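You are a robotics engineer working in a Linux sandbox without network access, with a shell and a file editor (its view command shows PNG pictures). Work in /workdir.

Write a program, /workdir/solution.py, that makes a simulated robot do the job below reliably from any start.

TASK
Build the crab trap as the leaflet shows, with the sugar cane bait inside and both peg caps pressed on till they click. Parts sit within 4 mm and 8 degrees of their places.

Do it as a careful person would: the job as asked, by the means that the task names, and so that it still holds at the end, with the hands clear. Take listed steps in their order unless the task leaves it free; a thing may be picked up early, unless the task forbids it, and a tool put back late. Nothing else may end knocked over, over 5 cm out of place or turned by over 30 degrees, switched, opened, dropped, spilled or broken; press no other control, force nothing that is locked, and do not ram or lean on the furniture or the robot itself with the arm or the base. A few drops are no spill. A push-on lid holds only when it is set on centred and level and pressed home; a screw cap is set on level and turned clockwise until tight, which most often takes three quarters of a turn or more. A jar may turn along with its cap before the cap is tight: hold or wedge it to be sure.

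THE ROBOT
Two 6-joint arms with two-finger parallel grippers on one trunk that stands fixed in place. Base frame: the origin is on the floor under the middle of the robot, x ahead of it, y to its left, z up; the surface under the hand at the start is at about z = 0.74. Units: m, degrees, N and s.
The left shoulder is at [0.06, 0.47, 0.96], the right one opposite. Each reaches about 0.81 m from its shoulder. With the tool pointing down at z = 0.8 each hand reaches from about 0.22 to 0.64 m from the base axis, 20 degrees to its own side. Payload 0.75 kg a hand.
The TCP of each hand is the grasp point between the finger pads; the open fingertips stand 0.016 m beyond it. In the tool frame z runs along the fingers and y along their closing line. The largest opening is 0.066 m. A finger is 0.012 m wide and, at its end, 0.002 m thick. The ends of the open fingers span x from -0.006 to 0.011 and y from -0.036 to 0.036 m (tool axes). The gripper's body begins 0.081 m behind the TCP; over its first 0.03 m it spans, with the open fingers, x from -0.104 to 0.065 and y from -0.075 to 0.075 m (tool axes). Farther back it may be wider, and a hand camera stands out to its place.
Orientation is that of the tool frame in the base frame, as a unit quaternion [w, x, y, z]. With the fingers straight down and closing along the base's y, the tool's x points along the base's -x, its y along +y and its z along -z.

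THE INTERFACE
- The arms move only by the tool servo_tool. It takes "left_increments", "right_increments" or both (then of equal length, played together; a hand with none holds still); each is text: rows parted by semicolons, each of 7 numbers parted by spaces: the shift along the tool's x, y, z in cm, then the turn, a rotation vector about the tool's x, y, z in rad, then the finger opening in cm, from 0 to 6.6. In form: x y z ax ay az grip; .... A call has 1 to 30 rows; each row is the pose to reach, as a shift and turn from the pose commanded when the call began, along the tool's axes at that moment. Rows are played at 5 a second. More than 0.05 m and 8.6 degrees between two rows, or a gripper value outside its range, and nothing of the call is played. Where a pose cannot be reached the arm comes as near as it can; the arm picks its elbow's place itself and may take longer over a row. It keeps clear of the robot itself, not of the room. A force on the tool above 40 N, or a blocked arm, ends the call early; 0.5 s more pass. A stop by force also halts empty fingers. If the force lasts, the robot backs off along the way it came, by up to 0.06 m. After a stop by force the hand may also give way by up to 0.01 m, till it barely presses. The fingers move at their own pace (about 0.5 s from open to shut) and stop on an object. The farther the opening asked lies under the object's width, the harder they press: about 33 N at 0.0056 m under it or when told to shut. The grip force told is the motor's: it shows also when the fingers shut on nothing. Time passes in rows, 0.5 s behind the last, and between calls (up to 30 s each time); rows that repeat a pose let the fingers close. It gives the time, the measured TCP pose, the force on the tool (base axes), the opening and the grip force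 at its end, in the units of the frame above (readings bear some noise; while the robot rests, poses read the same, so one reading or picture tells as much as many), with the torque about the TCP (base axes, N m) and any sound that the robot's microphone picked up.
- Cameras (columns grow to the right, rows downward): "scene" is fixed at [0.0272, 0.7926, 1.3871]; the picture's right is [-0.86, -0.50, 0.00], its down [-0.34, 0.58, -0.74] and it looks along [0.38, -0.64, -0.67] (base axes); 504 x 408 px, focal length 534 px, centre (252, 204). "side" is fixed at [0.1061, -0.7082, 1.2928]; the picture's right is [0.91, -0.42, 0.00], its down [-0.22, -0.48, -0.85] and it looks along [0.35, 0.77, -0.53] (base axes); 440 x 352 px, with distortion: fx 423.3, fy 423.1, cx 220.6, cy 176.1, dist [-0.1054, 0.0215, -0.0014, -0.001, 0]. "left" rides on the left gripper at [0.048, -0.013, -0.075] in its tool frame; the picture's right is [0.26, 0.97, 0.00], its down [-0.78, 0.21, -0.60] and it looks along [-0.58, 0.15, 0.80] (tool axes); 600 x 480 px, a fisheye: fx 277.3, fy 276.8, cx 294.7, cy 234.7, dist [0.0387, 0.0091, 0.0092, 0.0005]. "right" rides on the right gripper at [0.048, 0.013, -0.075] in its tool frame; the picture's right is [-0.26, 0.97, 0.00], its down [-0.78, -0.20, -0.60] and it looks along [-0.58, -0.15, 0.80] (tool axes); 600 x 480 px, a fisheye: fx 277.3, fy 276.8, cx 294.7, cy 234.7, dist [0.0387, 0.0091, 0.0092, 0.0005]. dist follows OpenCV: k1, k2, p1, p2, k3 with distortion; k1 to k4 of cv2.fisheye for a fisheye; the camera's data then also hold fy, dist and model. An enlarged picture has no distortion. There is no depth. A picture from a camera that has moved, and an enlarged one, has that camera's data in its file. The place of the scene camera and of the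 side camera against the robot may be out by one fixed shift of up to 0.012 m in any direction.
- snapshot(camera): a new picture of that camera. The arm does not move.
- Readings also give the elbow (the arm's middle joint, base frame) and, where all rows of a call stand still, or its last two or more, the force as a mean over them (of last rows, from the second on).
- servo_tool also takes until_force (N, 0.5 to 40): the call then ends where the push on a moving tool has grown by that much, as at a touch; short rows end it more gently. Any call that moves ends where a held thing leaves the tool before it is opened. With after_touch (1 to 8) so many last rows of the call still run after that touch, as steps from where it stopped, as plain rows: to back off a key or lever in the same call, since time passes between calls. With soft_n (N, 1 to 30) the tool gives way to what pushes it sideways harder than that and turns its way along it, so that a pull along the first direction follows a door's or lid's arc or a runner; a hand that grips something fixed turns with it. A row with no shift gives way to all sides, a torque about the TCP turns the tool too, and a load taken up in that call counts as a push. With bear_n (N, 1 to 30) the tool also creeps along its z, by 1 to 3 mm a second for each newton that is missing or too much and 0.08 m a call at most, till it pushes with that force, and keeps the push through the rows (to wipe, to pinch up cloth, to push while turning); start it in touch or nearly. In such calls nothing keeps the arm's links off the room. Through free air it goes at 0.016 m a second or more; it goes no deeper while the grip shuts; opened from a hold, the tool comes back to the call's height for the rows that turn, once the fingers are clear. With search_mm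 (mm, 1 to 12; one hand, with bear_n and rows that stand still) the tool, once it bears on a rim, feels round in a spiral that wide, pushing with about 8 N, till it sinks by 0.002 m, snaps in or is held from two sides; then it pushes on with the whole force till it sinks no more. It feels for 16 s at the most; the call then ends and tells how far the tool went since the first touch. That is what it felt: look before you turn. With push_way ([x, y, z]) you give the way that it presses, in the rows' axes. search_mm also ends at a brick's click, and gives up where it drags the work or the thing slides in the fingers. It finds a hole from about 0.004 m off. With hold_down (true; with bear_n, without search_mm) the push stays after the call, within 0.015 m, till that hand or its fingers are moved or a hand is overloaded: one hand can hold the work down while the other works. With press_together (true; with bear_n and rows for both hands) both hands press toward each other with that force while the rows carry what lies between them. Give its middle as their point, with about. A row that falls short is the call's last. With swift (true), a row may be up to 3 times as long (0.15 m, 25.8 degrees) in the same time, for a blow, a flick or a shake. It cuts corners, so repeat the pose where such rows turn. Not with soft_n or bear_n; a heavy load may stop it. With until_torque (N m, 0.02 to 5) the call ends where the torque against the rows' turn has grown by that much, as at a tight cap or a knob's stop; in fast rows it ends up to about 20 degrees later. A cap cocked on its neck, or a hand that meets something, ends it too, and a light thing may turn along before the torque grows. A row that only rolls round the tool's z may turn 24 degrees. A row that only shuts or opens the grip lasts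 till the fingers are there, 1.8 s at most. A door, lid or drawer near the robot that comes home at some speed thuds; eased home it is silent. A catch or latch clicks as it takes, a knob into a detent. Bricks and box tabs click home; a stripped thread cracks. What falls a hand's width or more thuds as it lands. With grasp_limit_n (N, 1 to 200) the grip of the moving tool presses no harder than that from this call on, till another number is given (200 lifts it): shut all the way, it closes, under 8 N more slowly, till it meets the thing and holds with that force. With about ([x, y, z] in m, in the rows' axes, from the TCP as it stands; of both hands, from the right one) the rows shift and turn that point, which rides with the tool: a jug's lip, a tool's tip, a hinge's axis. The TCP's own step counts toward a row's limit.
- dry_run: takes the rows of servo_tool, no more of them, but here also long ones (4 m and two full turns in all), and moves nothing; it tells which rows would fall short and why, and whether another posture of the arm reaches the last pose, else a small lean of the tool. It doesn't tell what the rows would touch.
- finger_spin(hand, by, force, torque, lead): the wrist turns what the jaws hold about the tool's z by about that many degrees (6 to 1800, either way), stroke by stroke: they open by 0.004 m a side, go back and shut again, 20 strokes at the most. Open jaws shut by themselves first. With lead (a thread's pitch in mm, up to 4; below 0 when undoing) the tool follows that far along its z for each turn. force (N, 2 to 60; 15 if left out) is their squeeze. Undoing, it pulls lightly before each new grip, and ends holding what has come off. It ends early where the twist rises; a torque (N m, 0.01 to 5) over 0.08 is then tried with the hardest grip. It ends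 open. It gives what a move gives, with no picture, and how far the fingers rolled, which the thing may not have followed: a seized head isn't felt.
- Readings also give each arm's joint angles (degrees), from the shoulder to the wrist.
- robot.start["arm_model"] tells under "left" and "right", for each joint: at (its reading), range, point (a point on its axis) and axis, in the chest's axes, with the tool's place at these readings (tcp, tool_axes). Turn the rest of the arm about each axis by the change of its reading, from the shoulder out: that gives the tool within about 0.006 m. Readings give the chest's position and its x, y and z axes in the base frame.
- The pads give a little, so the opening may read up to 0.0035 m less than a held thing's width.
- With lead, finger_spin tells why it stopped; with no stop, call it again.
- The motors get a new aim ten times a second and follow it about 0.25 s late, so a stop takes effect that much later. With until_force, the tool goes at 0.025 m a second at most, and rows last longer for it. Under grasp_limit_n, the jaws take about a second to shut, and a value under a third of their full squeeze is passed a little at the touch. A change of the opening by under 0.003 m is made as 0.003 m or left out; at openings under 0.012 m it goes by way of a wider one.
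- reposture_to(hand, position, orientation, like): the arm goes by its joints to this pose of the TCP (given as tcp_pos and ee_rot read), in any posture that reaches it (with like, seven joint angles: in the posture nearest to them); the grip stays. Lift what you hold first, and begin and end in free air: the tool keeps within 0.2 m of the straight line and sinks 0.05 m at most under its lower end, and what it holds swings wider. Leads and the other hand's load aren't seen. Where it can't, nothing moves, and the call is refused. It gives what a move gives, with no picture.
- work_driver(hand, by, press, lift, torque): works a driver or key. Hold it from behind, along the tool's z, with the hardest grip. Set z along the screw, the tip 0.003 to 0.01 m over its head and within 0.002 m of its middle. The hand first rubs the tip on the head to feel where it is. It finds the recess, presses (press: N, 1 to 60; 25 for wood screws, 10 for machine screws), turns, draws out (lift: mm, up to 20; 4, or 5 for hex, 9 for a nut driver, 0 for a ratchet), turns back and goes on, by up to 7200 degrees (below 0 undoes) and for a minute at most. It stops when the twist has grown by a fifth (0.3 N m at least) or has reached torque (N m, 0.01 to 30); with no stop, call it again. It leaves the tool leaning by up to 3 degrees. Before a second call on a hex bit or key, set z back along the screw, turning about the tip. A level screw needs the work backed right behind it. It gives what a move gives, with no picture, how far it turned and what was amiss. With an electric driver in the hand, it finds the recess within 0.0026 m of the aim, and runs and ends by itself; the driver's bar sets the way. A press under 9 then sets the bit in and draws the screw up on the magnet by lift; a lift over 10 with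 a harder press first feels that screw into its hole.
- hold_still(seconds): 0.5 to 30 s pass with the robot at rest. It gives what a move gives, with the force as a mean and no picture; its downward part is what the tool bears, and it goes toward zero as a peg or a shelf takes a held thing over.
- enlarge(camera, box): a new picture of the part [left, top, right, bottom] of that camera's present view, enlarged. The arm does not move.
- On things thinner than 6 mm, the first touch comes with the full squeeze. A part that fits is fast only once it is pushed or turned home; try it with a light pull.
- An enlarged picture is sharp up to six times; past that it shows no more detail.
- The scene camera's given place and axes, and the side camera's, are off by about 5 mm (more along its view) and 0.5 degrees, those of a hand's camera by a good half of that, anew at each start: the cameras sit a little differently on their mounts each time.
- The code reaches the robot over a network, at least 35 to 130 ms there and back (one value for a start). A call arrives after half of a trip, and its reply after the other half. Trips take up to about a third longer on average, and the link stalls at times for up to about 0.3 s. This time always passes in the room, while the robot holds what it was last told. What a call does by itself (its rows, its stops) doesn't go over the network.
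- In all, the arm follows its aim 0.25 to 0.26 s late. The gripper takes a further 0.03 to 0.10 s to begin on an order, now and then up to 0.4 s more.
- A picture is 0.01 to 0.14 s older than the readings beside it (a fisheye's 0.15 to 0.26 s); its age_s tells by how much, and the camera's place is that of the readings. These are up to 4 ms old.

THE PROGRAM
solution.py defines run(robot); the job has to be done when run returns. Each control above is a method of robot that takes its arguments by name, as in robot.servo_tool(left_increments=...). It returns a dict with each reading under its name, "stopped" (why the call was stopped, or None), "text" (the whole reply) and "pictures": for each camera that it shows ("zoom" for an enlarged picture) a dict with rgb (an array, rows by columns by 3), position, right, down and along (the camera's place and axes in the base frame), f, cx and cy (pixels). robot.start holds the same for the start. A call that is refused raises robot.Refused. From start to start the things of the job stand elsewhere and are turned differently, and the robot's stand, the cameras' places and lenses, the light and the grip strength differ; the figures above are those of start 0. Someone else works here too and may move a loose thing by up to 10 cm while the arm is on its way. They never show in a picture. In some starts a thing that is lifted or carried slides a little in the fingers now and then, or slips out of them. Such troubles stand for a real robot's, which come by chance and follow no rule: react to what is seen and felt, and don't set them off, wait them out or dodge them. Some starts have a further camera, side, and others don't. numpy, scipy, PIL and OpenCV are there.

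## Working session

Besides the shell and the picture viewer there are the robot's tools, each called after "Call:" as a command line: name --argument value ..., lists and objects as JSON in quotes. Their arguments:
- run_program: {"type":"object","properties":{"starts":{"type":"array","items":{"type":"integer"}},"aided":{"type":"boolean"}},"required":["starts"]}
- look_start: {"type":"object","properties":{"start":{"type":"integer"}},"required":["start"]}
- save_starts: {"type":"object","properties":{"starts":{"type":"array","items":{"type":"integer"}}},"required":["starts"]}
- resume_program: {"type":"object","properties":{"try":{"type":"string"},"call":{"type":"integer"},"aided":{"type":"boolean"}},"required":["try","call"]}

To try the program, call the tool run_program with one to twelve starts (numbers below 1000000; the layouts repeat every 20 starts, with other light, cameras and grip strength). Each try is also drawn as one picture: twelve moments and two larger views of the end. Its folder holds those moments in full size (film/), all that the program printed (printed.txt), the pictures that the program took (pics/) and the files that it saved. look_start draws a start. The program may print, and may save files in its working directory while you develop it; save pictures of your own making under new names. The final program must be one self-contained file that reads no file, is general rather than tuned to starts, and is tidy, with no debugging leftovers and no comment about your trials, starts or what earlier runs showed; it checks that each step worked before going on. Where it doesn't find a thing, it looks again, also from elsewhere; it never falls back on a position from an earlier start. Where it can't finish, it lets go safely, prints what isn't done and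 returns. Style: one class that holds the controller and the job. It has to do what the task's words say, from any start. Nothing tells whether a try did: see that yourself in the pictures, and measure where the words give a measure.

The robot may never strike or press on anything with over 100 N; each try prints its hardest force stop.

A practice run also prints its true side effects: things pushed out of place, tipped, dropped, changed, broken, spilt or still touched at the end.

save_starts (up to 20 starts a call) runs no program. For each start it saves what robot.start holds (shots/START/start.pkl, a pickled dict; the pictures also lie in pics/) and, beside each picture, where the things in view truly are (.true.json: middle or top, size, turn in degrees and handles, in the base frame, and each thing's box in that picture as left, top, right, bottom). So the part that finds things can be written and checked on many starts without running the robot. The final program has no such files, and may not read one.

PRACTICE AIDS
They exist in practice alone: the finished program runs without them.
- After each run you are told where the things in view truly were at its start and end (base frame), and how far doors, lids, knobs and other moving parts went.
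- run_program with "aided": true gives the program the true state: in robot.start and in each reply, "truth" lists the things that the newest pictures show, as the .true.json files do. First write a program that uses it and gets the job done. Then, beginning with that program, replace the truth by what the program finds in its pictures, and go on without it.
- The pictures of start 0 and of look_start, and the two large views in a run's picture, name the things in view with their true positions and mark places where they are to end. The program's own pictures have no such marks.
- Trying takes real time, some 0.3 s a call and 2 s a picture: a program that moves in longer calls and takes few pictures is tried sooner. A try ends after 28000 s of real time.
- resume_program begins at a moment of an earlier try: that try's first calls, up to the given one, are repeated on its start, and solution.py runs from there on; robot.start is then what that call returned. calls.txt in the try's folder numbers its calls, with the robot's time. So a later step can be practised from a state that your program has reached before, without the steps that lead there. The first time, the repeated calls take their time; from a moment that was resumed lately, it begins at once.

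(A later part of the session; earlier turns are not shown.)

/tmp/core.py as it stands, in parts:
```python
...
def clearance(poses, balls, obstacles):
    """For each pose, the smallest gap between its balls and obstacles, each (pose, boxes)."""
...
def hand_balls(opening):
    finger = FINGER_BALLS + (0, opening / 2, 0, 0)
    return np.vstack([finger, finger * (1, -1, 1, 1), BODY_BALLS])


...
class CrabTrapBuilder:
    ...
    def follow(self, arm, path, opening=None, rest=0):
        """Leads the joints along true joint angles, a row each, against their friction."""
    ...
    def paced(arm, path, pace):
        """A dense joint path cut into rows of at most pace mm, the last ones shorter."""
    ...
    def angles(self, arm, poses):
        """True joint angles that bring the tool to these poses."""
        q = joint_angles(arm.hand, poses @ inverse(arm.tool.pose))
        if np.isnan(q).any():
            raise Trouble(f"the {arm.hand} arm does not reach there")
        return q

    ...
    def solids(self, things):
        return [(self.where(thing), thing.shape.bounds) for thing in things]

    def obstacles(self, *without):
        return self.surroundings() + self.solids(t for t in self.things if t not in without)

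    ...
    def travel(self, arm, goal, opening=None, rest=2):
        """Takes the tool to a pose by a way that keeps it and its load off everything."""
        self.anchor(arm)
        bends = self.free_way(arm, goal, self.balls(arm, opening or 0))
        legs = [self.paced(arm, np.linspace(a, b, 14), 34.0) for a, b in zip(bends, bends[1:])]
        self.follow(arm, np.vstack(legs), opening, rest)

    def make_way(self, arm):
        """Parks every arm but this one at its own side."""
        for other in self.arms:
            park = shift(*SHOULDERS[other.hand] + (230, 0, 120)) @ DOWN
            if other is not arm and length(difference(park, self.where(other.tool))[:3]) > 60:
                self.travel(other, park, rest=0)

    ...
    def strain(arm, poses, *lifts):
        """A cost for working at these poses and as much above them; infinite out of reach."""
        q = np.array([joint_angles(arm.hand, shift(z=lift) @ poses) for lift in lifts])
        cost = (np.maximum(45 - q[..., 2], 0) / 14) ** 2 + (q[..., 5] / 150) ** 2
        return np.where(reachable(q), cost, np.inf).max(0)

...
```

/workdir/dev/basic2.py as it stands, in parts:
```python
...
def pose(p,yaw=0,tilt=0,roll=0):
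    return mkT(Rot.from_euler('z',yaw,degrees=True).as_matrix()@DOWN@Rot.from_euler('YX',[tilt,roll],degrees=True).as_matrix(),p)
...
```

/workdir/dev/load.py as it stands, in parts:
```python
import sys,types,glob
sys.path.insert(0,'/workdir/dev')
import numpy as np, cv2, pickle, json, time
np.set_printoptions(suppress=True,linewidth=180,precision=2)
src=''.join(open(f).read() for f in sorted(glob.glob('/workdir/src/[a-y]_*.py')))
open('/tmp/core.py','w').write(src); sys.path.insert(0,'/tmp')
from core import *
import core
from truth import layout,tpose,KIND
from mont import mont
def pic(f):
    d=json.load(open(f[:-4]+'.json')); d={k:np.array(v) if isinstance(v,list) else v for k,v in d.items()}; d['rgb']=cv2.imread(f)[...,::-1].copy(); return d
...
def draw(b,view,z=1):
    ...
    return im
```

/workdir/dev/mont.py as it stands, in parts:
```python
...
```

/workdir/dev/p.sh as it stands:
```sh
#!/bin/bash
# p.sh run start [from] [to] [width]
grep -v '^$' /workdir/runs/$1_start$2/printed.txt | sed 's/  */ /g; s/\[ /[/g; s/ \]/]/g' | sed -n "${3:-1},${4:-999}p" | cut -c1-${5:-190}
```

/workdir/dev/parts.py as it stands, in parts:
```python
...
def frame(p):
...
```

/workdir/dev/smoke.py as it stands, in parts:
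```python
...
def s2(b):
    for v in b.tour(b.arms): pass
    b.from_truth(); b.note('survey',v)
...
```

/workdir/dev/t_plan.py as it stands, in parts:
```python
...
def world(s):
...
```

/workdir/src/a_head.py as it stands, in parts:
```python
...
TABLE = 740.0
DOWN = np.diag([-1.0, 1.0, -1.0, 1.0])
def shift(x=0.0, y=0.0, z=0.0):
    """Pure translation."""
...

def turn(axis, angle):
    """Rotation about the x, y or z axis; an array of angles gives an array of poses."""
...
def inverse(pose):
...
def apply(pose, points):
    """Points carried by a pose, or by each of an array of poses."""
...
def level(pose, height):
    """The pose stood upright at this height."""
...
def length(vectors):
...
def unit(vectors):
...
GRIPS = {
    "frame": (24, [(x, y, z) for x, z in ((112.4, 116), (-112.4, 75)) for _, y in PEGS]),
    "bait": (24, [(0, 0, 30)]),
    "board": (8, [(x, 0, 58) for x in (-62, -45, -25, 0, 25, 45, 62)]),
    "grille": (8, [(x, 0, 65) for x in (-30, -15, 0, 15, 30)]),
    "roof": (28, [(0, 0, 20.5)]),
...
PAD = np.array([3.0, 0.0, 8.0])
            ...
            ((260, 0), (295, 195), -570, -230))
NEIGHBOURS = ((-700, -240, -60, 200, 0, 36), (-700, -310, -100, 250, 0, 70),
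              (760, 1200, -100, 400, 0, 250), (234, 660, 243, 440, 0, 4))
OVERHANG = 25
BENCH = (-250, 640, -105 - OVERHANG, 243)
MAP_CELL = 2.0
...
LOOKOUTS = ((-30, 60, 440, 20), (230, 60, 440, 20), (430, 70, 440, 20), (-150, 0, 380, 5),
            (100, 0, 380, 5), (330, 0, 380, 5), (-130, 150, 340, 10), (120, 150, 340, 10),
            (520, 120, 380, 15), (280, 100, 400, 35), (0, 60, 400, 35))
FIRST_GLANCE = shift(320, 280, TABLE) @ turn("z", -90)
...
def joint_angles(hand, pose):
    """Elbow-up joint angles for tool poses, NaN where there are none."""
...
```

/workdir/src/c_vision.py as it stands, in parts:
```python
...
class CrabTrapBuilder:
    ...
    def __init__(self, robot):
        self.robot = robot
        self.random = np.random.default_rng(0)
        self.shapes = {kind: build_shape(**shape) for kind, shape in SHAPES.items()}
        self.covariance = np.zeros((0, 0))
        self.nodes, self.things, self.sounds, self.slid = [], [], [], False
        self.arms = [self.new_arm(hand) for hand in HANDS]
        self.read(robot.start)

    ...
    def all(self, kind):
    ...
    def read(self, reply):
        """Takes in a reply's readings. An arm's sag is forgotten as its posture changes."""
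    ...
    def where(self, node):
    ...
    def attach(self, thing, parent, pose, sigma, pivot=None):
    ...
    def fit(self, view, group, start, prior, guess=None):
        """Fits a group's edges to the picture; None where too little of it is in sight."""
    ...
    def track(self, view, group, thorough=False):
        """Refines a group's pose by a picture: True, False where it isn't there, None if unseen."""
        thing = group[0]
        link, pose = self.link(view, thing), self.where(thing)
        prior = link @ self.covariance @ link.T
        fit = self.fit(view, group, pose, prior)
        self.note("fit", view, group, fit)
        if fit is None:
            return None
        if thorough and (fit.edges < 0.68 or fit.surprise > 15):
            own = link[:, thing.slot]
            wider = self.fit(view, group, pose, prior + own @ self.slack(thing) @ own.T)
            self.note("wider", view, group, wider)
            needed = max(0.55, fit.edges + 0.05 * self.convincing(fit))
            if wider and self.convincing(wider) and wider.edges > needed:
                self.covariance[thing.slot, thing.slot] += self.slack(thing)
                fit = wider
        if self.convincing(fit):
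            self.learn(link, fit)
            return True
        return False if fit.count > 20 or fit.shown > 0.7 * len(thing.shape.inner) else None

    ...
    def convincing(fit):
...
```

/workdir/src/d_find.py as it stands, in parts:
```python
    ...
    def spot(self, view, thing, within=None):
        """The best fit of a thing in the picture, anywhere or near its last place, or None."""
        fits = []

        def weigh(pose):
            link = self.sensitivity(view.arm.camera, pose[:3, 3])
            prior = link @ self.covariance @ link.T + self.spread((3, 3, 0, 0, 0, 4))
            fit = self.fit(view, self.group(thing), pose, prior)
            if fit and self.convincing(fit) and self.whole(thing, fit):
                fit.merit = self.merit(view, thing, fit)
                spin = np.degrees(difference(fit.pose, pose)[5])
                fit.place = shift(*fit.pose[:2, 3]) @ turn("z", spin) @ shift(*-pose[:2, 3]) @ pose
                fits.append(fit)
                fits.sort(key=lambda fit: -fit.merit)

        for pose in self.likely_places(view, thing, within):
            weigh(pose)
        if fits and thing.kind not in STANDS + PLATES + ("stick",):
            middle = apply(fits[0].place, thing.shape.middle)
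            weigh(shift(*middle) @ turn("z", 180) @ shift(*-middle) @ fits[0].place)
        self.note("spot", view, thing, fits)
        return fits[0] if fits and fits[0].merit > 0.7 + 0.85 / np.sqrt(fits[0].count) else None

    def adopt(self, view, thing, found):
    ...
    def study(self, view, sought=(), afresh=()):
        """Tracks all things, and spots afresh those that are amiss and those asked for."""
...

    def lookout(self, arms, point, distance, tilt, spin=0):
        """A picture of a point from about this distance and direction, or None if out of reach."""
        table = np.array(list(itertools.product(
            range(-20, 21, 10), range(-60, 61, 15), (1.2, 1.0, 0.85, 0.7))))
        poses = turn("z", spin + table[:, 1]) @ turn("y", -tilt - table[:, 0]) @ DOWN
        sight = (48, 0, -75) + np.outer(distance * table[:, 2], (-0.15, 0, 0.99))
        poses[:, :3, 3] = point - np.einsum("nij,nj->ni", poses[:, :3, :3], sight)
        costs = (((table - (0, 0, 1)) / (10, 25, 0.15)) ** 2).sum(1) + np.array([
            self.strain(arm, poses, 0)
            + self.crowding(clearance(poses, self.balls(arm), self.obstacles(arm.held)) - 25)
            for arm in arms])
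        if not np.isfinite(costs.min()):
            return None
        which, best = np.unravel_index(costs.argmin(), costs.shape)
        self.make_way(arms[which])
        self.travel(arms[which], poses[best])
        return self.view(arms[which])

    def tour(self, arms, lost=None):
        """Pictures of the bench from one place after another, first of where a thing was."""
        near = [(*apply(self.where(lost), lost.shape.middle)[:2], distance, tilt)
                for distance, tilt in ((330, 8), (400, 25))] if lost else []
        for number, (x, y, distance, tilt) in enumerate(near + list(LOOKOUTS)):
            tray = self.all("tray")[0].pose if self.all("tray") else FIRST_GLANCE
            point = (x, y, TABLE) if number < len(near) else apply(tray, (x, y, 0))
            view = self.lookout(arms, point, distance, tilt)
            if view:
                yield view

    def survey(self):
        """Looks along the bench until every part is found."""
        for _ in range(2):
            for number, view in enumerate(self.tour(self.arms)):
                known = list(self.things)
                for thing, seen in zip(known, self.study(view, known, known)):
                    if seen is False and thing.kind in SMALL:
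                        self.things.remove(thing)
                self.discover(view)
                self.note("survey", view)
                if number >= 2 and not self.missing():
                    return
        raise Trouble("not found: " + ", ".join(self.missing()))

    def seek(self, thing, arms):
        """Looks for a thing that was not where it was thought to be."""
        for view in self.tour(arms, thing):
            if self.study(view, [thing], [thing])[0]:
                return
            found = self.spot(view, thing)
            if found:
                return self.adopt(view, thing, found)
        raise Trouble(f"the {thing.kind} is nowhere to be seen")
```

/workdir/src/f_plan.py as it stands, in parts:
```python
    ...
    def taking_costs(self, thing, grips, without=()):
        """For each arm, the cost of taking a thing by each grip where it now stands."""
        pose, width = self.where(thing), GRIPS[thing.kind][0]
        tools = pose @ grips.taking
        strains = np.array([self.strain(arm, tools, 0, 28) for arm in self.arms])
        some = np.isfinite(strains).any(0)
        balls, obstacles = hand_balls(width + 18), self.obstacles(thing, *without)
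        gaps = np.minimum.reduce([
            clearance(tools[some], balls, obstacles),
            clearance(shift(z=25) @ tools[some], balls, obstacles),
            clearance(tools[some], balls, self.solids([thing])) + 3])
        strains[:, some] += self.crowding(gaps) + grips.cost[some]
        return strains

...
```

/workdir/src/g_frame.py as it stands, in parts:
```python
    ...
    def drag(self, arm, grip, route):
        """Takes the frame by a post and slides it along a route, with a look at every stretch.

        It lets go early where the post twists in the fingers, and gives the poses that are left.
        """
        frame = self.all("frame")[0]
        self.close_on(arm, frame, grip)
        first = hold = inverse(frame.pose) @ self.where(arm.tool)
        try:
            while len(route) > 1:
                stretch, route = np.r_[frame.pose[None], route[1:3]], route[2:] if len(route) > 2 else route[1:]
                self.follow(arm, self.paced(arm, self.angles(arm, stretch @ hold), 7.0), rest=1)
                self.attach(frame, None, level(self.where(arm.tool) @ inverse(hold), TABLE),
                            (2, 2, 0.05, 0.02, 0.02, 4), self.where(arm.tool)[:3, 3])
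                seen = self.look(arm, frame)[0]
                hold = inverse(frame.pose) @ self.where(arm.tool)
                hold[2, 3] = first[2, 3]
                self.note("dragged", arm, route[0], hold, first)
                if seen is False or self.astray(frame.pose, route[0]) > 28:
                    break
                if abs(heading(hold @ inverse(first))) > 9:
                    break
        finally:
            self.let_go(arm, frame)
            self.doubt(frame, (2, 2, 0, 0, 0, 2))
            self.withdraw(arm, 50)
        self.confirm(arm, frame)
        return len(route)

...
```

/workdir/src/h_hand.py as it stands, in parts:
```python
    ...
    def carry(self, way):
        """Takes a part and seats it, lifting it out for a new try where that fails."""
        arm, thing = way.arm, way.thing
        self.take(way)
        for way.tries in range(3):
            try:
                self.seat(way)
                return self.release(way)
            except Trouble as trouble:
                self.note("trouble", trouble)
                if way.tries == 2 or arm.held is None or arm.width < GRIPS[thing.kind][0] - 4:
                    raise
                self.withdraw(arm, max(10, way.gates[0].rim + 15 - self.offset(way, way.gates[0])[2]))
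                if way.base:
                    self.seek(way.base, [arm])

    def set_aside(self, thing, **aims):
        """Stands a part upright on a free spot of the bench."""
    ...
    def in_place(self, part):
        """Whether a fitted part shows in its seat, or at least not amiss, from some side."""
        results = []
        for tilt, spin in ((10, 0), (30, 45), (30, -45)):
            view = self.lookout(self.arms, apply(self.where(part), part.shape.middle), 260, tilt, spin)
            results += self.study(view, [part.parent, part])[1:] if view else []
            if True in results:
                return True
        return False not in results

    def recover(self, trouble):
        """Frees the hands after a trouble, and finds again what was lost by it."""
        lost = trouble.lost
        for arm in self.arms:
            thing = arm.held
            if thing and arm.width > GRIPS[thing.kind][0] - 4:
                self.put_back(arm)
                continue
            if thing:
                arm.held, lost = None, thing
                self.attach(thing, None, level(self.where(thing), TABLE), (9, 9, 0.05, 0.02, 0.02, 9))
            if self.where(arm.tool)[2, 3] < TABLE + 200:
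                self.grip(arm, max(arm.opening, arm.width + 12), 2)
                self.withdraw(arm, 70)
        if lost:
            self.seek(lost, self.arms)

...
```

View /workdir/runs/020_start0/film.png

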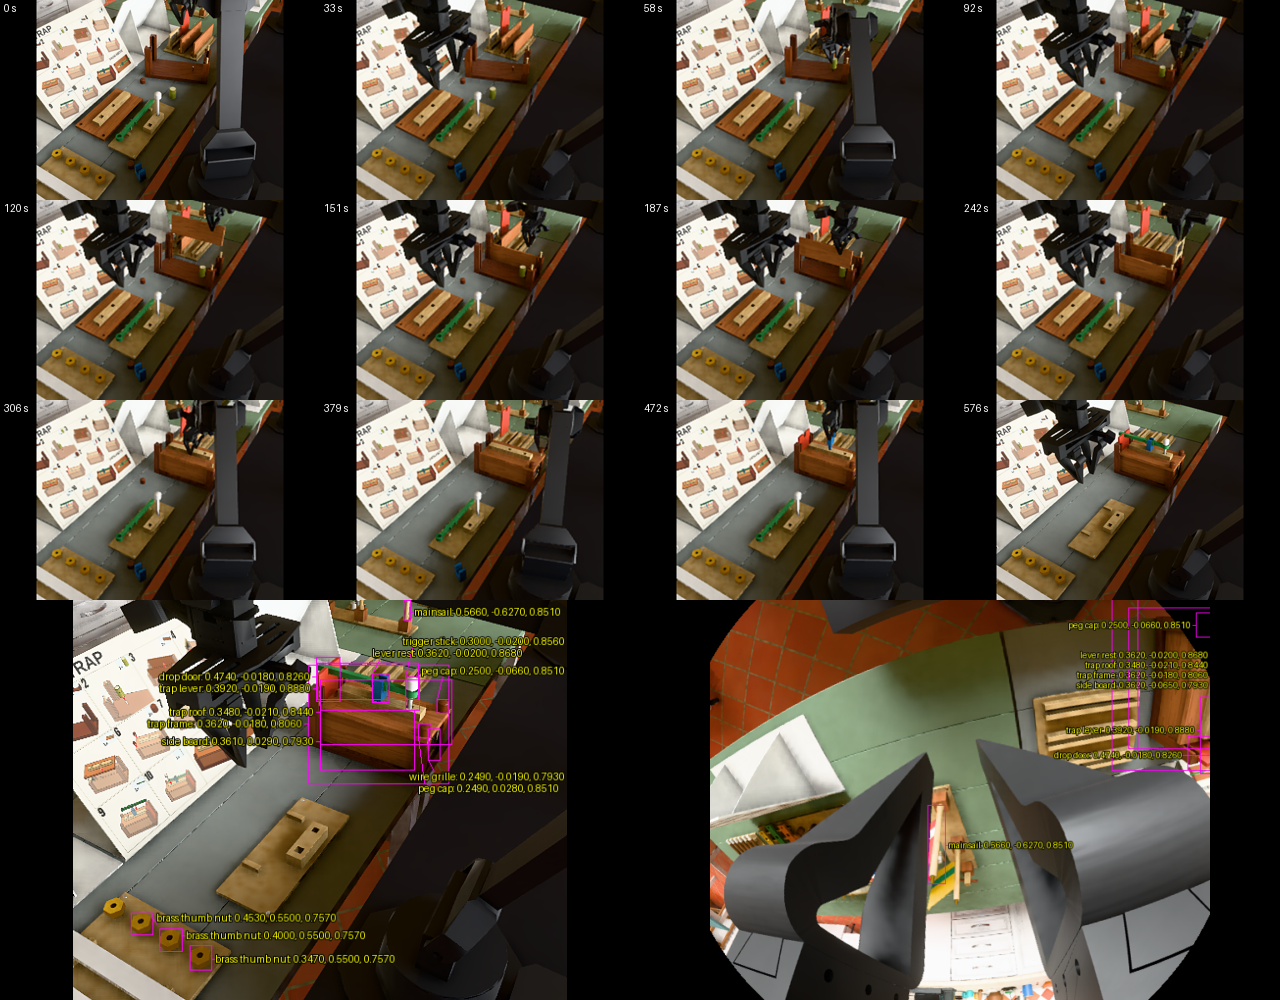

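```bash
cd /workdir; python3 dev/sum.py 020 2 | cut -c1-150 | head -120; dev/p.sh 020 13 1 100 400 | grep -v 'LOOK . <frame\|REVIEW' | grep 'SURVEY\|Stopp' | tail -3; ls runs/020_start3 | head -50 | tr '\n' ' '
```

```text
== 020_start2
   [5] SURVEY missing ['frame', 'roof', 'rack', 'board', 'board', 'door', 'grille', 'cap']
   [7] SURVEY missing ['roof', 'door', 'grille']
   [10] SURVEY missing ['roof', 'door', 'grille']
   [13] SURVEY missing ['roof', 'door', 'grille']
   [15] REVIEW bait [-0.2 -0.5 0 0 0 -3.1] 0.90
   [15] SURVEY missing ['door', 'grille']
   [18] REVIEW stick [-0.9 0.7 0 0 0 0] 0.91
   [18] SURVEY missing ['door', 'grille']
   [21] SURVEY missing ['door', 'grille']
   [23] SURVEY missing ['door']
   [26] SURVEY missing []
   [26] FOUND all near truth
26 bait l2 took [-2 0.1 0.1 -1.3 -0.2 -4.8] r7 ok
   [54] ROUTE 16 [397 -11.7] -93.43
   [54] ASIDE cap left [362.9 183.8] 2.91
   [76]   dragged [544 44] -108 astray 9 twist -1.4 [-0.6 -0.2] F [11 7 -1]
   [78]   dragged [515 51] -124 astray 8 twist -2.3 [-0.7 -0.3] F [7 7 -2]
   [80]   dragged [493 40] -140 astray 8 twist -3.4 [-0.5 -0.4] F [8 10 -4]
   [82]   dragged [472 7] -137 astray 15 twist 0.1 [0.1 -0.4] F [8 13 -4]
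   [84]   dragged [447 -13] -126 astray 5 twist 0.6 [0.1 -0.3] F [7 10 -3]
   [86]   dragged [424 -36] -110 astray 5 twist 0.7 [0.1 -0.2] F [6 9 -4]
   [88]   dragged [410 -37] -100 astray 34 twist 6.2 [-0.9 -0.2] F [-7 -8 2]
   [92] ROUTE 6 [386 -98.6] -92.16
   [100]   dragged [394 -53] -92 astray 13 twist 0.8 [0.3 -0.5] F [-8 14 1]
   [102]   dragged [395 -77] -92 astray 14 twist 1.1 [0.5 -0.5] F [-9 17 2]
   [104]   dragged [396 -90] -91 astray 15 twist 1.0 [0.6 -0.4] F [-9 18 0]
   [108] ROUTE 3 [384.3 -114] -91.26
   [116]   dragged [381 -110] -91 astray 6 twist -0.1 [0 0.5] F [7 9 -5]
120 board r1 r7 r7 ok
159 board r2 r7 r7 ok
199 grille r6 {203 trap 122 0.54/0.8/3} r8 r7 ok
240 roof l3 r4 r7 r3 r3 r4 r5 r6
   [335] TROUBLE the roof does not go in
 r7 r18 r18 r18 r18 r18 {478 trap 15 0.53/1.0/1} r18
   [503] TROUBLE the roof does not go in
 r18 r18 r18 r18 r18 r18 r18
   [684] TROUBLE the roof does not go in
   [684] TROUBLE the roof does not go in
692 roof l3 r6 r6 r7 r7 r7 r6
   [791] TROUBLE the roof does not go in
 r7 {810 trap 15 0.47/1.0/1!!} r18 r18 r4 slid[4.6 6 40] ok
877 cap l3 r7 snap p6 ok
911 cap l4 r7 p6 snap p12 ok
946 door r5 r6 ok
976 rest l4 r8 ok
1007 lever l8 r7 ok
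1036 stick l5 r5 r5 slid[1.2 3.4 -0.5] ok
   The crab trap is built.
   CPU 123
[57] SURVEY missing ['rest', 'bait']
[59] SURVEY missing ['rest', 'bait']
Stopped, because not found: rest, bait. Not fitted: bait, board, board, grille, roof, cap, cap, door, rest, lever, stick.
calls.pkl calls.txt film film.png fits.pkl look_0005.jpg look_0007.jpg look_0010.jpg look_0013.jpg look_0015.jpg look_0018.jpg look_0021.jpg look_0023.jpg look_0026.jpg look_0028.jpg look_0031.jpg look_0033.jpg look_0035.jpg look_0038.jpg look_0041.jpg look_0043.jpg look_0046.jpg look_0049.jpg look_0051.jpg look_0054.jpg look_0056.jpg look_0059.jpg looks.pkl pics printed.txt solution.py 
```

```bash
cd /workdir; dev/p.sh 020 2 1 2000 170 | awk -F'[][]' '$2>=240 && $2<=300' | grep -v ' rub ' | head -40; python3 dev/mont.py /tmp/m.png 3 600 runs/020_start3/look_00{05,07,13,41}.jpg runs/020_start13/look_00{05,13}.jpg
```

```text
[240] LOOK r trap 672 0.77/0.4/0 frame 272 0.73/0.4/0 
[240] PLACED grille [True, True] [0.2 0.3 0.1 0 -0.3 -0.2] err [1.4 -0.4 0.5] 392s
[240] WAY roof left 3 grip [-1 0 29] [0.42 0 -0.91]
[243] LOOK l <roof 0.97/351 0.97/351> 
[245] LOOK l 
[246] took [0.2 -0.9 0.8 0.1 -0.2 -0.4]
[249] LOOK l roof 267 0.78/0.9/1 | slid [0.1 -0.4 0] err [1.6 -0.6 -0.6]
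[249] off [-0.1 -1.6 47.4 0.1 0.1 -0.1]
[251] LOOK l trap 24 0.73/1.0/1 frame 24 0.72/1.0/2 roof 268 0.78/0.9/0 | slid [0.1 -0.4 -0.1] err [1.1 -0.2 -0.4]
[251] off [-1.7 0 30.2 0.2 0.3 -0.2]
[260] LOOK l trap 54 0.66/1.0/2 (w 54 0.71/2) frame 50 0.67/1.0/0 roof 266 0.78/0.9/1 | slid [0 -0.4 0.6] err [4.5 -5.9 -0.6]
[260] off [-5.4 7.6 13.5 0.5 1.4 -3.5]
[263] LOOK l trap 41 0.69/1.0/0 frame 41 0.69/1.0/0 roof 262 0.52/0.9/10 (w 258 0.77/30) | slid [0.3 -0.3 -1.1] err [5.5 -6.5 -1.4]
[263] off [-4.9 6.2 26.2 0.6 -0.7 -1.6]
[275] LOOK l trap 58 0.73/1.0/1 frame 58 0.76/1.0/1 roof 248 0.76/0.9/39 (w 248 0.77/10) | slid [0.1 -0.4 3.6] err [4.4 -6.4 -0.9]
[275] off [-6.5 2.1 16.8 -0.8 5.2 -1]
[278] LOOK l trap 42 0.76/1.0/1 frame 41 0.75/1.0/2 roof 248 0.39/0.9/1!! (w 234 0.78/2) | slid [-0.5 -0.5 8.5] err [6.1 -6.8 -0.4]
[278] off [-7.6 -0.4 22.3 -0.6 6.5 -0.6]
[286] LOOK l trap 43 0.74/1.0/1 frame 43 0.74/1.0/0 roof 233 0.77/0.9/4 | slid [-0.7 -0.5 12.2] err [3.3 -6.1 -1]
[286] off [-4.2 2.3 16.8 0.3 4.2 -1.2]
[289] LOOK l trap 42 0.68/1.0/1 frame 45 0.67/1.0/1 roof 231 0.50/0.9/3 (w 235 0.77/0) | slid [-0.9 -0.4 14.2] err [2.9 -7 -1]
[289] off [-4.8 1.4 21.8 0.4 3.2 -1]
[297] LOOK l trap 44 0.71/1.0/1 frame 38 0.72/1.0/1 roof 230 0.77/0.9/8 | slid [-1.1 -0.2 17.7] err [0.1 -8.1 -0.2]
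[297] off [-2.3 1.6 17 0 3.7 -0.9]
[300] LOOK l trap 28 0.72/1.0/1 frame 28 0.72/1.0/1 roof 230 0.74/0.9/4 | slid [-1.1 -0.2 18.1] err [1 -9.2 0.1]
[300] off [-3.1 -0.1 23.7 0 1.7 -0.9]
```

View /tmp/m.png

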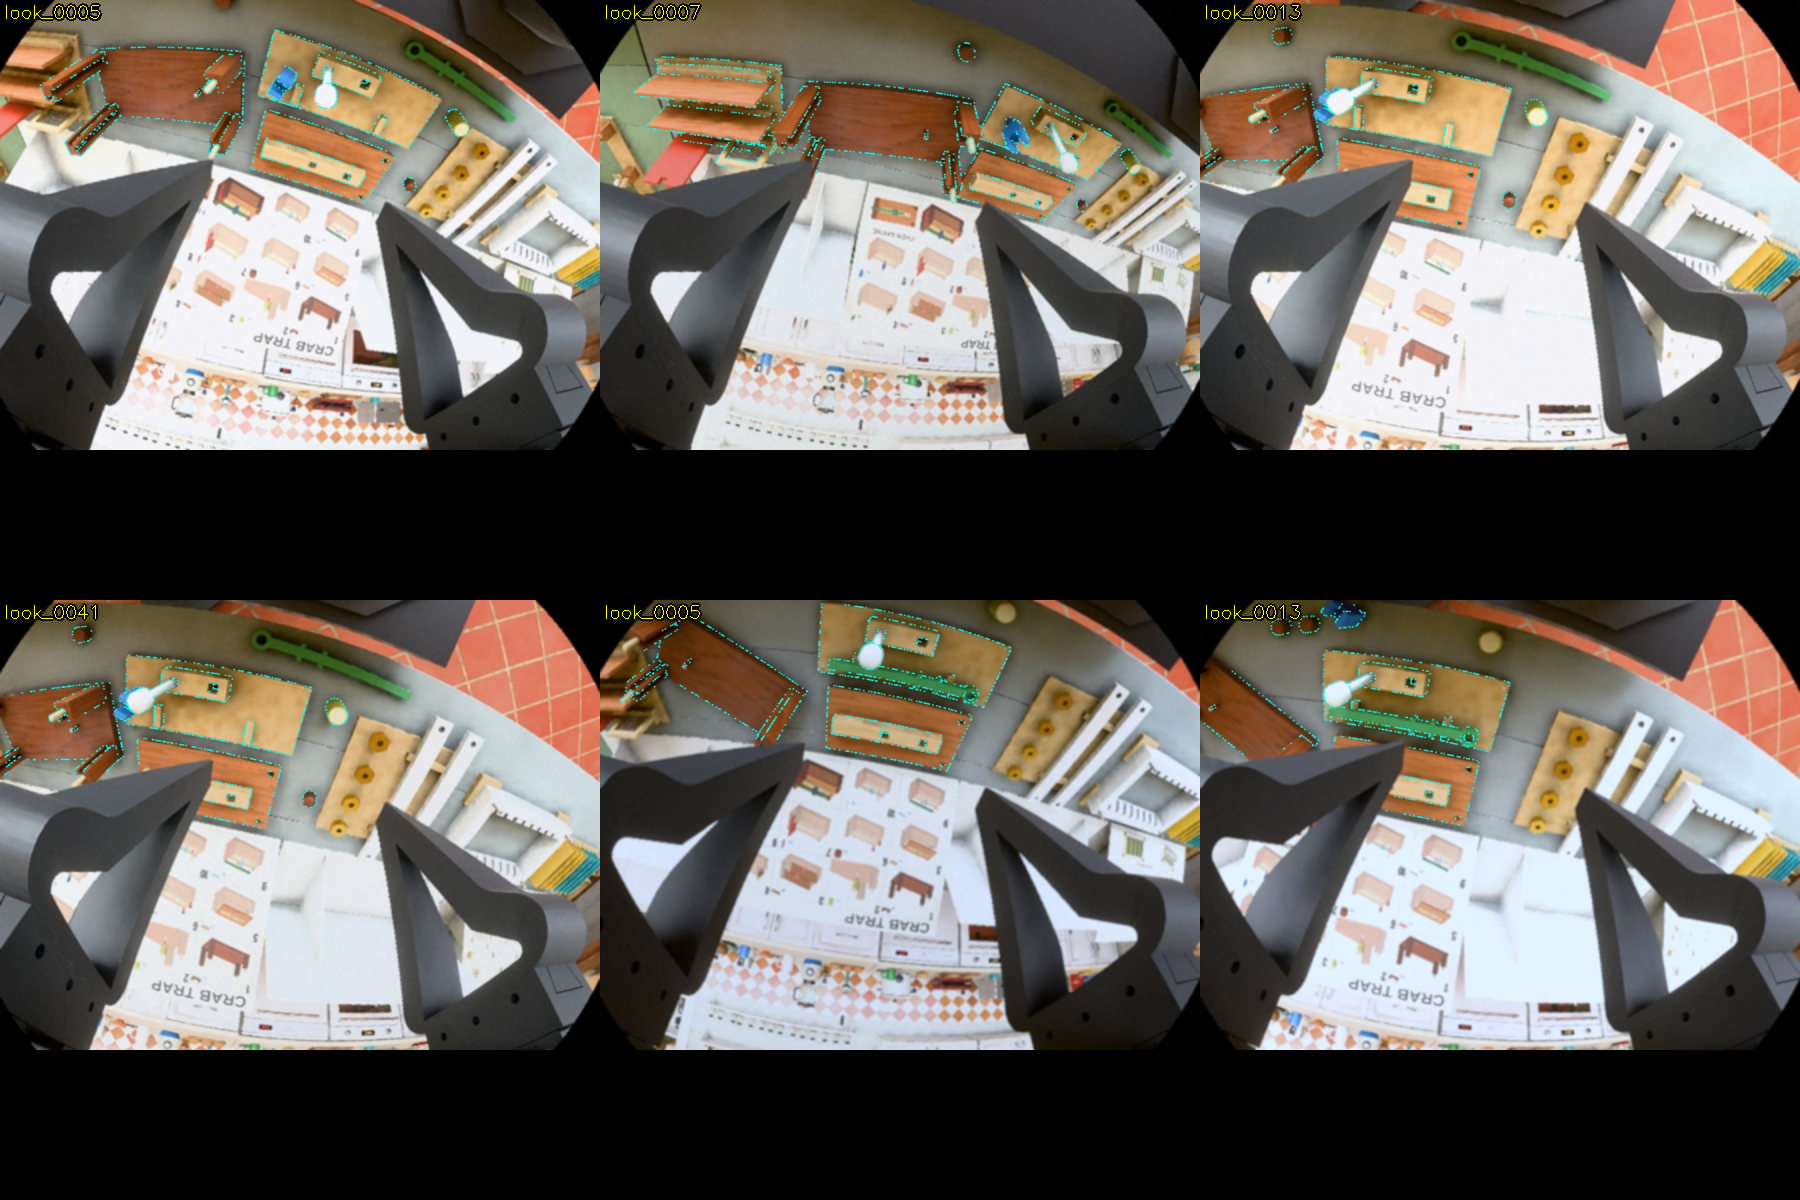

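```bash
cd /workdir; cat dev/replay.py; dev/p.sh 020 13 1 100 420 | grep -v REVIEW | sed 's/<frame[^>]*> //; s/<roof[^>]*> //; s/<board[^>]*> //g; s/<stick[^>]*> //; s/<lever[^>]*> //' | head -32 | cut -c1-260
```

```text
from load import *
class R:
    def __init__(s,st): s.start=st
def looks(run):
    """yields (builder with the poses of the look, view, dump)"""
    D=pickle.load(open(f'/workdir/runs/{run}/looks.pkl','rb')); C=pickle.load(open(f'/workdir/runs/{run}/calls.pkl','rb'))
    files=sorted(f for f in glob.glob(f'/workdir/runs/{run}/pics/*.png') if f.endswith(('left.png','right.png')) and '/000_' not in f)
    snaps=[i+1 for i,c in enumerate(C) if c[0]=='snapshot' and c[1]['camera'] in HANDS]
    b=CrabTrapBuilder(R(start(0)))
    for d in D:
        if d['n'] not in snaps: continue
        f=files[snaps.index(d['n'])]; a=b.arms[HANDS.index(d['hand'])]
        a.pose=d['tool']; a.tool.pose=shift(); a.camera.pose=inverse(d['tool'])@d['cam']; a.width=d['width']
        b.things=[Node(kind=k,parent=None,pose=T,shape=b.shapes[k],held=h,fitted=False) for k,T,h in d['things']]
        yield b,b.view(a,pic(f)),d
[5] LOOK l fingers 224 0.79/1.0/3 fingers 224 0.78/1.0/4 
[5] LOOK l <tray 0.81/273 0.79/266> <rack 0.60/202> <bait 0.83/15 0.83/16> <cap 0.71/14L> <cap 0.63/14L> 
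[5] SURVEY missing ['rack', 'board', 'board', 'door', 'grille', 'rest', 'bait', 'cap', 'cap']
[7] LOOK l frame 449 0.69/0.9/7 tray 185 0.59/0.8/4 (w 185 0.62/6) roof 154 0.65/1.0/1 (w 152 0.67/0) 
[7] LOOK l <rack 0.85/251 0.85/251> <rest 0.81/42 0.79/45> <bait 0.72/21 0.66/21> <cap 0.95/18 0.95/18> <cap 0.95/17 0.94/17> 
[7] SURVEY missing ['door', 'grille', 'rest', 'bait']
[10] LOOK r frame 354 0.74/0.8/2 rack 284 0.68/0.8/14 (w 275 0.67/4) tray 52 0.65/0.9/7 (w 63 0.57/7) 
[10] LOOK r <door 0.95/52 0.95/52> <grille 0.80/77 0.80/76> 
[10] SURVEY missing ['rest', 'bait']
[13] LOOK l frame 74 0.74/1.0/1 roof 147 0.63/1.0/1 (w 147 0.70/1) lever 121 0.63/1.0/2 (w 124 0.65/0) cap 17 0.63/1.0/0 (w 17 0.63/0) cap 17 0.66/0.9/0 (w 17 0.70/0) <cap 0.90/17 0.90/17> <cap 1.01/17 1.01/17> 
[13] LOOK l <rest 0.90/38 0.90/34> 
[13] SURVEY missing ['bait']
[15] LOOK l frame 433 0.68/0.9/3 (w 433 0.68/2) rack 108 0.57/1.0/1 (w 106 0.59/1) lever 109 0.65/1.0/0 (w 110 0.66/0) cap 18 0.52/1.0/0 (w 18 0.65/0) <rest 0.92/38 0.92/38> <cap 0.97/19 0.92/18> <cap 1.05/18 1.04/18> 
[15] LOOK l <bait 0.75/24 0.66/26> 
[15] SURVEY missing ['bait']
[18] LOOK r frame 289 0.69/0.7/5 tray 138 0.68/0.8/0 (w 133 0.67/2) lever 51 0.63/1.0/0 (w 50 0.71/0) stick 25 0.64/0.9/0 (w 25 0.63/0) rest 17 0.67/0.5/0 (w 16 0.72/1) cap 18 0.66/0.9/1 (w 18 0.71/0) <grille 0.85/81 0.85/81> <cap 0.98/17 0.98/18> <cap 1.03/17
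[18] LOOK r 
[18] SURVEY missing ['bait']
[21] LOOK l frame 146 0.67/1.0/0 (w 146 0.67/0) lever 77 0.53/0.9/1 (w 65 0.75/0) 
[21] LOOK l 
[21] SURVEY missing ['bait']
[23] LOOK l frame 396 0.66/1.0/2 (w 397 0.66/0) rack 90 0.52/0.9/2 (w 83 0.58/2) tray 177 0.63/0.9/1 (w 178 0.63/0) <grille 0.88/46 0.74/54> 
[23] LOOK l 
[23] SURVEY missing ['bait']
[26] LOOK r frame 253 0.76/0.9/4 rack 329 0.52/0.9/16 (w 408 0.76/2) <door 1.01/86 1.01/86> <grille 0.90/85 0.89/85> 
[26] LOOK r 
[26] SURVEY missing ['bait']
[29] LOOK l frame 493 0.73/0.8/4 rack 170 0.58/1.0/8 (w 142 0.67/1) tray 153 0.62/1.0/12 (w 152 0.63/1) roof 166 0.67/0.8/7 (w 167 0.68/0) grille 15 0.57/0.8/0 (w 16 0.72/2) rest 54 0.48/0.4/0!! (w 52 0.48/0) <rest 0.75/47 0.75/47> <cap 0.99/22 0.99/22> <cap 0
[29] LOOK l <rest 0.75/47 0.75/47> 
[29] SURVEY missing ['rest', 'bait']
[31] LOOK l frame 307 0.72/0.8/4 rack 29 0.53/0.9/0 (w 33 0.50/1) tray 206 0.57/1.0/3 (w 208 0.55/1) roof 209 0.55/0.8/0 (w 209 0.55/0) grille 43 0.58/0.3/3 (w 40 0.63/2) cap 13 0.62/0.8/0 (w 13 0.62/0) <cap 0.97/12 0.96/11> <cap 0.92/13 0.79/13> 
[31] LOOK l 
```

```bash
cd /workdir; python3 - <<'E'
p='src/a_head.py'; s=open(p).read()
s=s.replace("NEIGHBOURS = ((-700, -240, -60, 200, 0, 36), (-700, -310, -100, 250, 0, 70),","NEIGHBOURS = ((-700, -240, -12, 205, 0, 36), (-700, -310, -35, 250, 0, 70),")
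s=s.replace("BENCH = (-250, 640,","BENCH = (-350, 690,")
open(p,'w').write(s)

p='src/c_vision.py'; s=open(p).read()
s=s.replace('''            needed = max(0.55, fit.edges + 0.05 * self.convincing(fit))
''','''            needed = max(0.55, fit.edges + self.convincing(fit) * (0.02 + 0.9 / np.sqrt(fit.count)))
''')
s=s.replace('''        self.nodes, self.things, self.sounds, self.slid = [], [], [], False
''','''        self.nodes, self.things, self.sounds, self.hints, self.slid = [], [], [], {}, False
''')
open(p,'w').write(s)

p='src/d_find.py'; s=open(p).read()
s=s.replace('''        """The best fit of a thing in the picture, anywhere or near its last place, or None."""
''','''        """The best fit of a thing in the picture, anywhere or near its last place, or None.

        A fit that is not quite good enough is kept as a hint where to look more closely.
        """
''')
s=s.replace('''        return fits[0] if fits and fits[0].merit > 0.7 + 0.85 / np.sqrt(fits[0].count) else None
''','''        margin = fits[0].merit - 0.7 - 0.85 / np.sqrt(fits[0].count) if fits else -1
        if margin > 0:
            self.hints.pop(thing.kind, None)
            return fits[0]
        if margin > -0.2 and not within:
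            self.hints[thing.kind] = apply(fits[0].place, thing.shape.middle)
        return None
''')
s=s.replace('''            self.strain(arm, poses, 0)
            + self.crowding''','''            self.strain(arm, poses, 0) + 15 * bool(arm.held)
            + self.crowding''')
a=s.index("    def tour("); b=s.index("    def survey(")
s=s[:a]+'''    def tour(self, lost=None):
        """Pictures of the bench from one place after another, first of where a thing was."""
        self.hints, inspected = {}, []
        if lost:
            point = apply(self.where(lost), lost.shape.middle)
            for distance, tilt in ((330, 8), (400, 25)):
                yield from self.lookout((*point[:2], TABLE), distance, tilt)
        for number, (x, y, distance, tilt) in enumerate(LOOKOUTS):
            while self.hints and (lost or number > 2):
                kind, point = self.hints.popitem()
                if sum(length(point - other) < 30 for other in inspected) < 2:
                    inspected.append(point)
                    yield from self.lookout(point, 220 + 0.6 * length(self.shapes[kind].size),
                                            *self.random.uniform((10, -40), (30, 40)))
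            tray = self.all("tray")[0].pose if self.all("tray") else FIRST_GLANCE
            yield from self.lookout(apply(tray, (x, y, 0)), distance, tilt)

'''+s[b:]
s=s.replace('''    def lookout(self, arms, point, distance, tilt, spin=0):
        """A picture of a point from about this distance and direction, or None if out of reach."""''','''    def lookout(self, point, distance, tilt, spin=0):
        """Yields a picture of a point from about this distance and direction, if within reach."""''')
s=s.replace('''            for arm in arms])
        if not np.isfinite(costs.min()):
            return None
        which, best = np.unravel_index(costs.argmin(), costs.shape)
        self.make_way(arms[which])
        self.travel(arms[which], poses[best])
        return self.view(arms[which])
''','''            for arm in self.arms])
        if np.isfinite(costs.min()):
            which, best = np.unravel_index(costs.argmin(), costs.shape)
            self.make_way(self.arms[which])
            self.travel(self.arms[which], poses[best], None if self.arms[which].held else 66)
            yield self.view(self.arms[which])
''')
s=s.replace("self.tour(self.arms)","self.tour()").replace("def seek(self, thing, arms):","def seek(self, thing):").replace("self.tour(arms, thing)","self.tour(thing)")
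open(p,'w').write(s)

p='src/h_hand.py'; s=open(p).read()
s=s.replace("self.seek(way.base, [arm])","self.seek(way.base)").replace("self.seek(lost, self.arms)","self.seek(lost)")
s=s.replace('''        results = []
        for tilt, spin in ((10, 0), (30, 45), (30, -45)):
            view = self.lookout(self.arms, apply(self.where(part), part.shape.middle), 260, tilt, spin)
            results += self.study(view, [part.parent, part])[1:] if view else []
            if True in results:
                return True
        return False not in results
''','''        results = []
        for tilt, spin in ((10, 0), (30, 45), (30, -45)):
            for view in self.lookout(apply(self.where(part), part.shape.middle), 260, tilt, spin):
                results.append(self.study(view, [part.parent, part])[1])
            if True in results:
                return True
        return False not in results
''')
s=s.replace('''                if way.base:
                    self.seek(way.base)
''','''                if way.base:
                    self.seek(way.base)
                    self.make_way(arm)
''')
s=s.replace('''        if lost:
            self.seek(lost)''','''        if lost:
            self.seek(lost)''')
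open(p,'w').write(s)

p='src/g_frame.py'; s=open(p).read()
a=s.index("        first = hold = inverse(frame.pose)"); b=s.index("                self.attach(frame, None, level(")
s=s[:a]+'''        first = hold = inverse(frame.pose) @ self.where(arm.tool)
        lag = 4.0
        try:
            while len(route) > 1:
                tools = np.r_[frame.pose[None], route[1:3]] @ hold
                route, goal = route[len(tools) - 1:], tools[-1, :3, 3].copy()
                ahead = unit(goal - tools[-2, :3, 3])
                tools[-1, :3, 3] += lag * ahead
                self.follow(arm, self.paced(arm, self.angles(arm, tools), 7.0), rest=1)
                lag = np.clip(lag + 0.7 * ahead @ (goal - self.where(arm.tool)[:3, 3]), 0, 14)
'''+s[b:]
open(p,'w').write(s)
p='dev/smoke.py'; s=open(p).read()
s=s.replace("b.tour(b.arms)","b.tour()")
open(p,'w').write(s)
E
cat > /tmp/d2.py <<'E'
import sys; sys.path.insert(0,'/workdir/dev')
from t_plan import *
import os
for ly in (0,180):
  os.environ['LY']=str(ly)
  for s,kind in ((1,'bait'),(8,'cap')):
    b=world(s)
    for t in b.all(kind):
        if t.pose[2,2]>.5: continue
        for tilt in (30,45,50,55,60,75,90):
          for spin in (0,180):
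            sg=1 if spin==0 else -1
            for sgn in (1,-1):
                g=shift(*GRIPS[kind][1][0])@turn('z',spin)@DOWN@turn('y',sgn*tilt)@shift(*-PAD); tool=t.pose@g
                if tool[2,2]>0: continue
                arm=b.arms[0]; balls=hand_balls(GRIPS[kind][0]+14)
                gs=[clearance(tool[None],balls,[o])[0] for o in b.obstacles(t)]
                names=['table']*1+['surr']*6+[x.kind for x in b.things if x is not t]
                print(ly,s,kind,'tilt',sgn*tilt,'q',joint_angles('left',tool).round(),b.strain(arm,tool[None],0,28).round(1),'gap %.1f'%min(gs),names[np.argmin(gs)],'own %.1f'%clearance(tool[None],balls,b.solids([t]))[0]) if tilt in(45,60,90) else None
E
python3 /tmp/d2.py
```

```text
0 1 bait tilt -45 q [  3.  28. 149. -90.  45.  -4.] [inf] gap -1.3 tray own 6.0
0 1 bait tilt 45 q [  2.  27. 150. -91.  45. 175.] [inf] gap -1.8 tray own 6.0
0 1 bait tilt -60 q [ -8.  19. 150. -84.  29. -23.] [inf] gap -2.1 tray own 6.0
0 1 bait tilt 60 q [-10.  18. 149. -83.  29. 155.] [inf] gap -2.3 tray own 6.0
0 1 bait tilt -90 q [ -31.   15.  141.    0.   24. -127.] [0.7] gap -3.2 tray own 6.0
0 1 bait tilt 90 q [-32.  16. 140.   0.  25.  52.] [0.1] gap -3.5 tray own 6.0
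0 8 cap tilt -45 q [ 12.  59.  65.   3. 101.   3.] [0.] gap -5.9 tray own 6.1
0 8 cap tilt 45 q [  12.   57.   67.    3.  100. -177.] [inf] gap -6.3 tray own 6.1
0 8 cap tilt -60 q [12. 47. 82.  2. 81.  3.] [0.] gap -6.2 tray own 6.1
0 8 cap tilt 60 q [  12.   46.   84.    2.   80. -177.] [inf] gap -6.4 tray own 6.1
0 8 cap tilt -90 q [ 13.  30. 111.   0.  39.   5.] [0.] gap -5.6 tray own 6.1
0 8 cap tilt 90 q [  14.   29.  113.   -0.   38. -174.] [inf] gap -5.6 tray own 6.1
180 1 bait tilt -45 q [-52.  39. 110.  23.  72.  17.] [0.] gap -11.1 tray own 6.0
180 1 bait tilt 45 q [ -51.   38.  111.   24.   72. -163.] [1.2] gap -9.5 stick own 6.0
180 1 bait tilt -60 q [-48.  30. 120.  20.  57.  21.] [0.] gap -10.9 stick own 6.0
180 1 bait tilt 60 q [ -48.   29.  121.   21.   57. -159.] [1.1] gap -13.6 stick own 6.0
180 1 bait tilt -90 q [-35.  17. 137.   0.  26.  49.] [0.1] gap -8.6 stick own 6.0
180 1 bait tilt 90 q [ -34.   17.  138.   -0.   26. -130.] [0.8] gap -5.3 tray own 6.0
180 8 cap tilt -45 q [  17.   29.  144. -170.   38.   -2.] [inf] gap -5.9 tray own 6.1
180 8 cap tilt 45 q [  17.   28.  143. -169.   37.  178.] [inf] gap -6.3 tray own 6.1
180 8 cap tilt -60 q [  16.   24.  137. -159.   11.  -14.] [inf] gap -6.2 tray own 6.1
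180 8 cap tilt 60 q [  16.   23.  136. -157.   10.  163.] [inf] gap -6.4 tray own 6.1
180 8 cap tilt -90 q [  14.   28.  114.    0.   38. -174.] [inf] gap -5.6 tray own 6.1
180 8 cap tilt 90 q [ 14.  29. 112.   0.  39.   6.] [0.] gap -5.6 tray own 6.1
```

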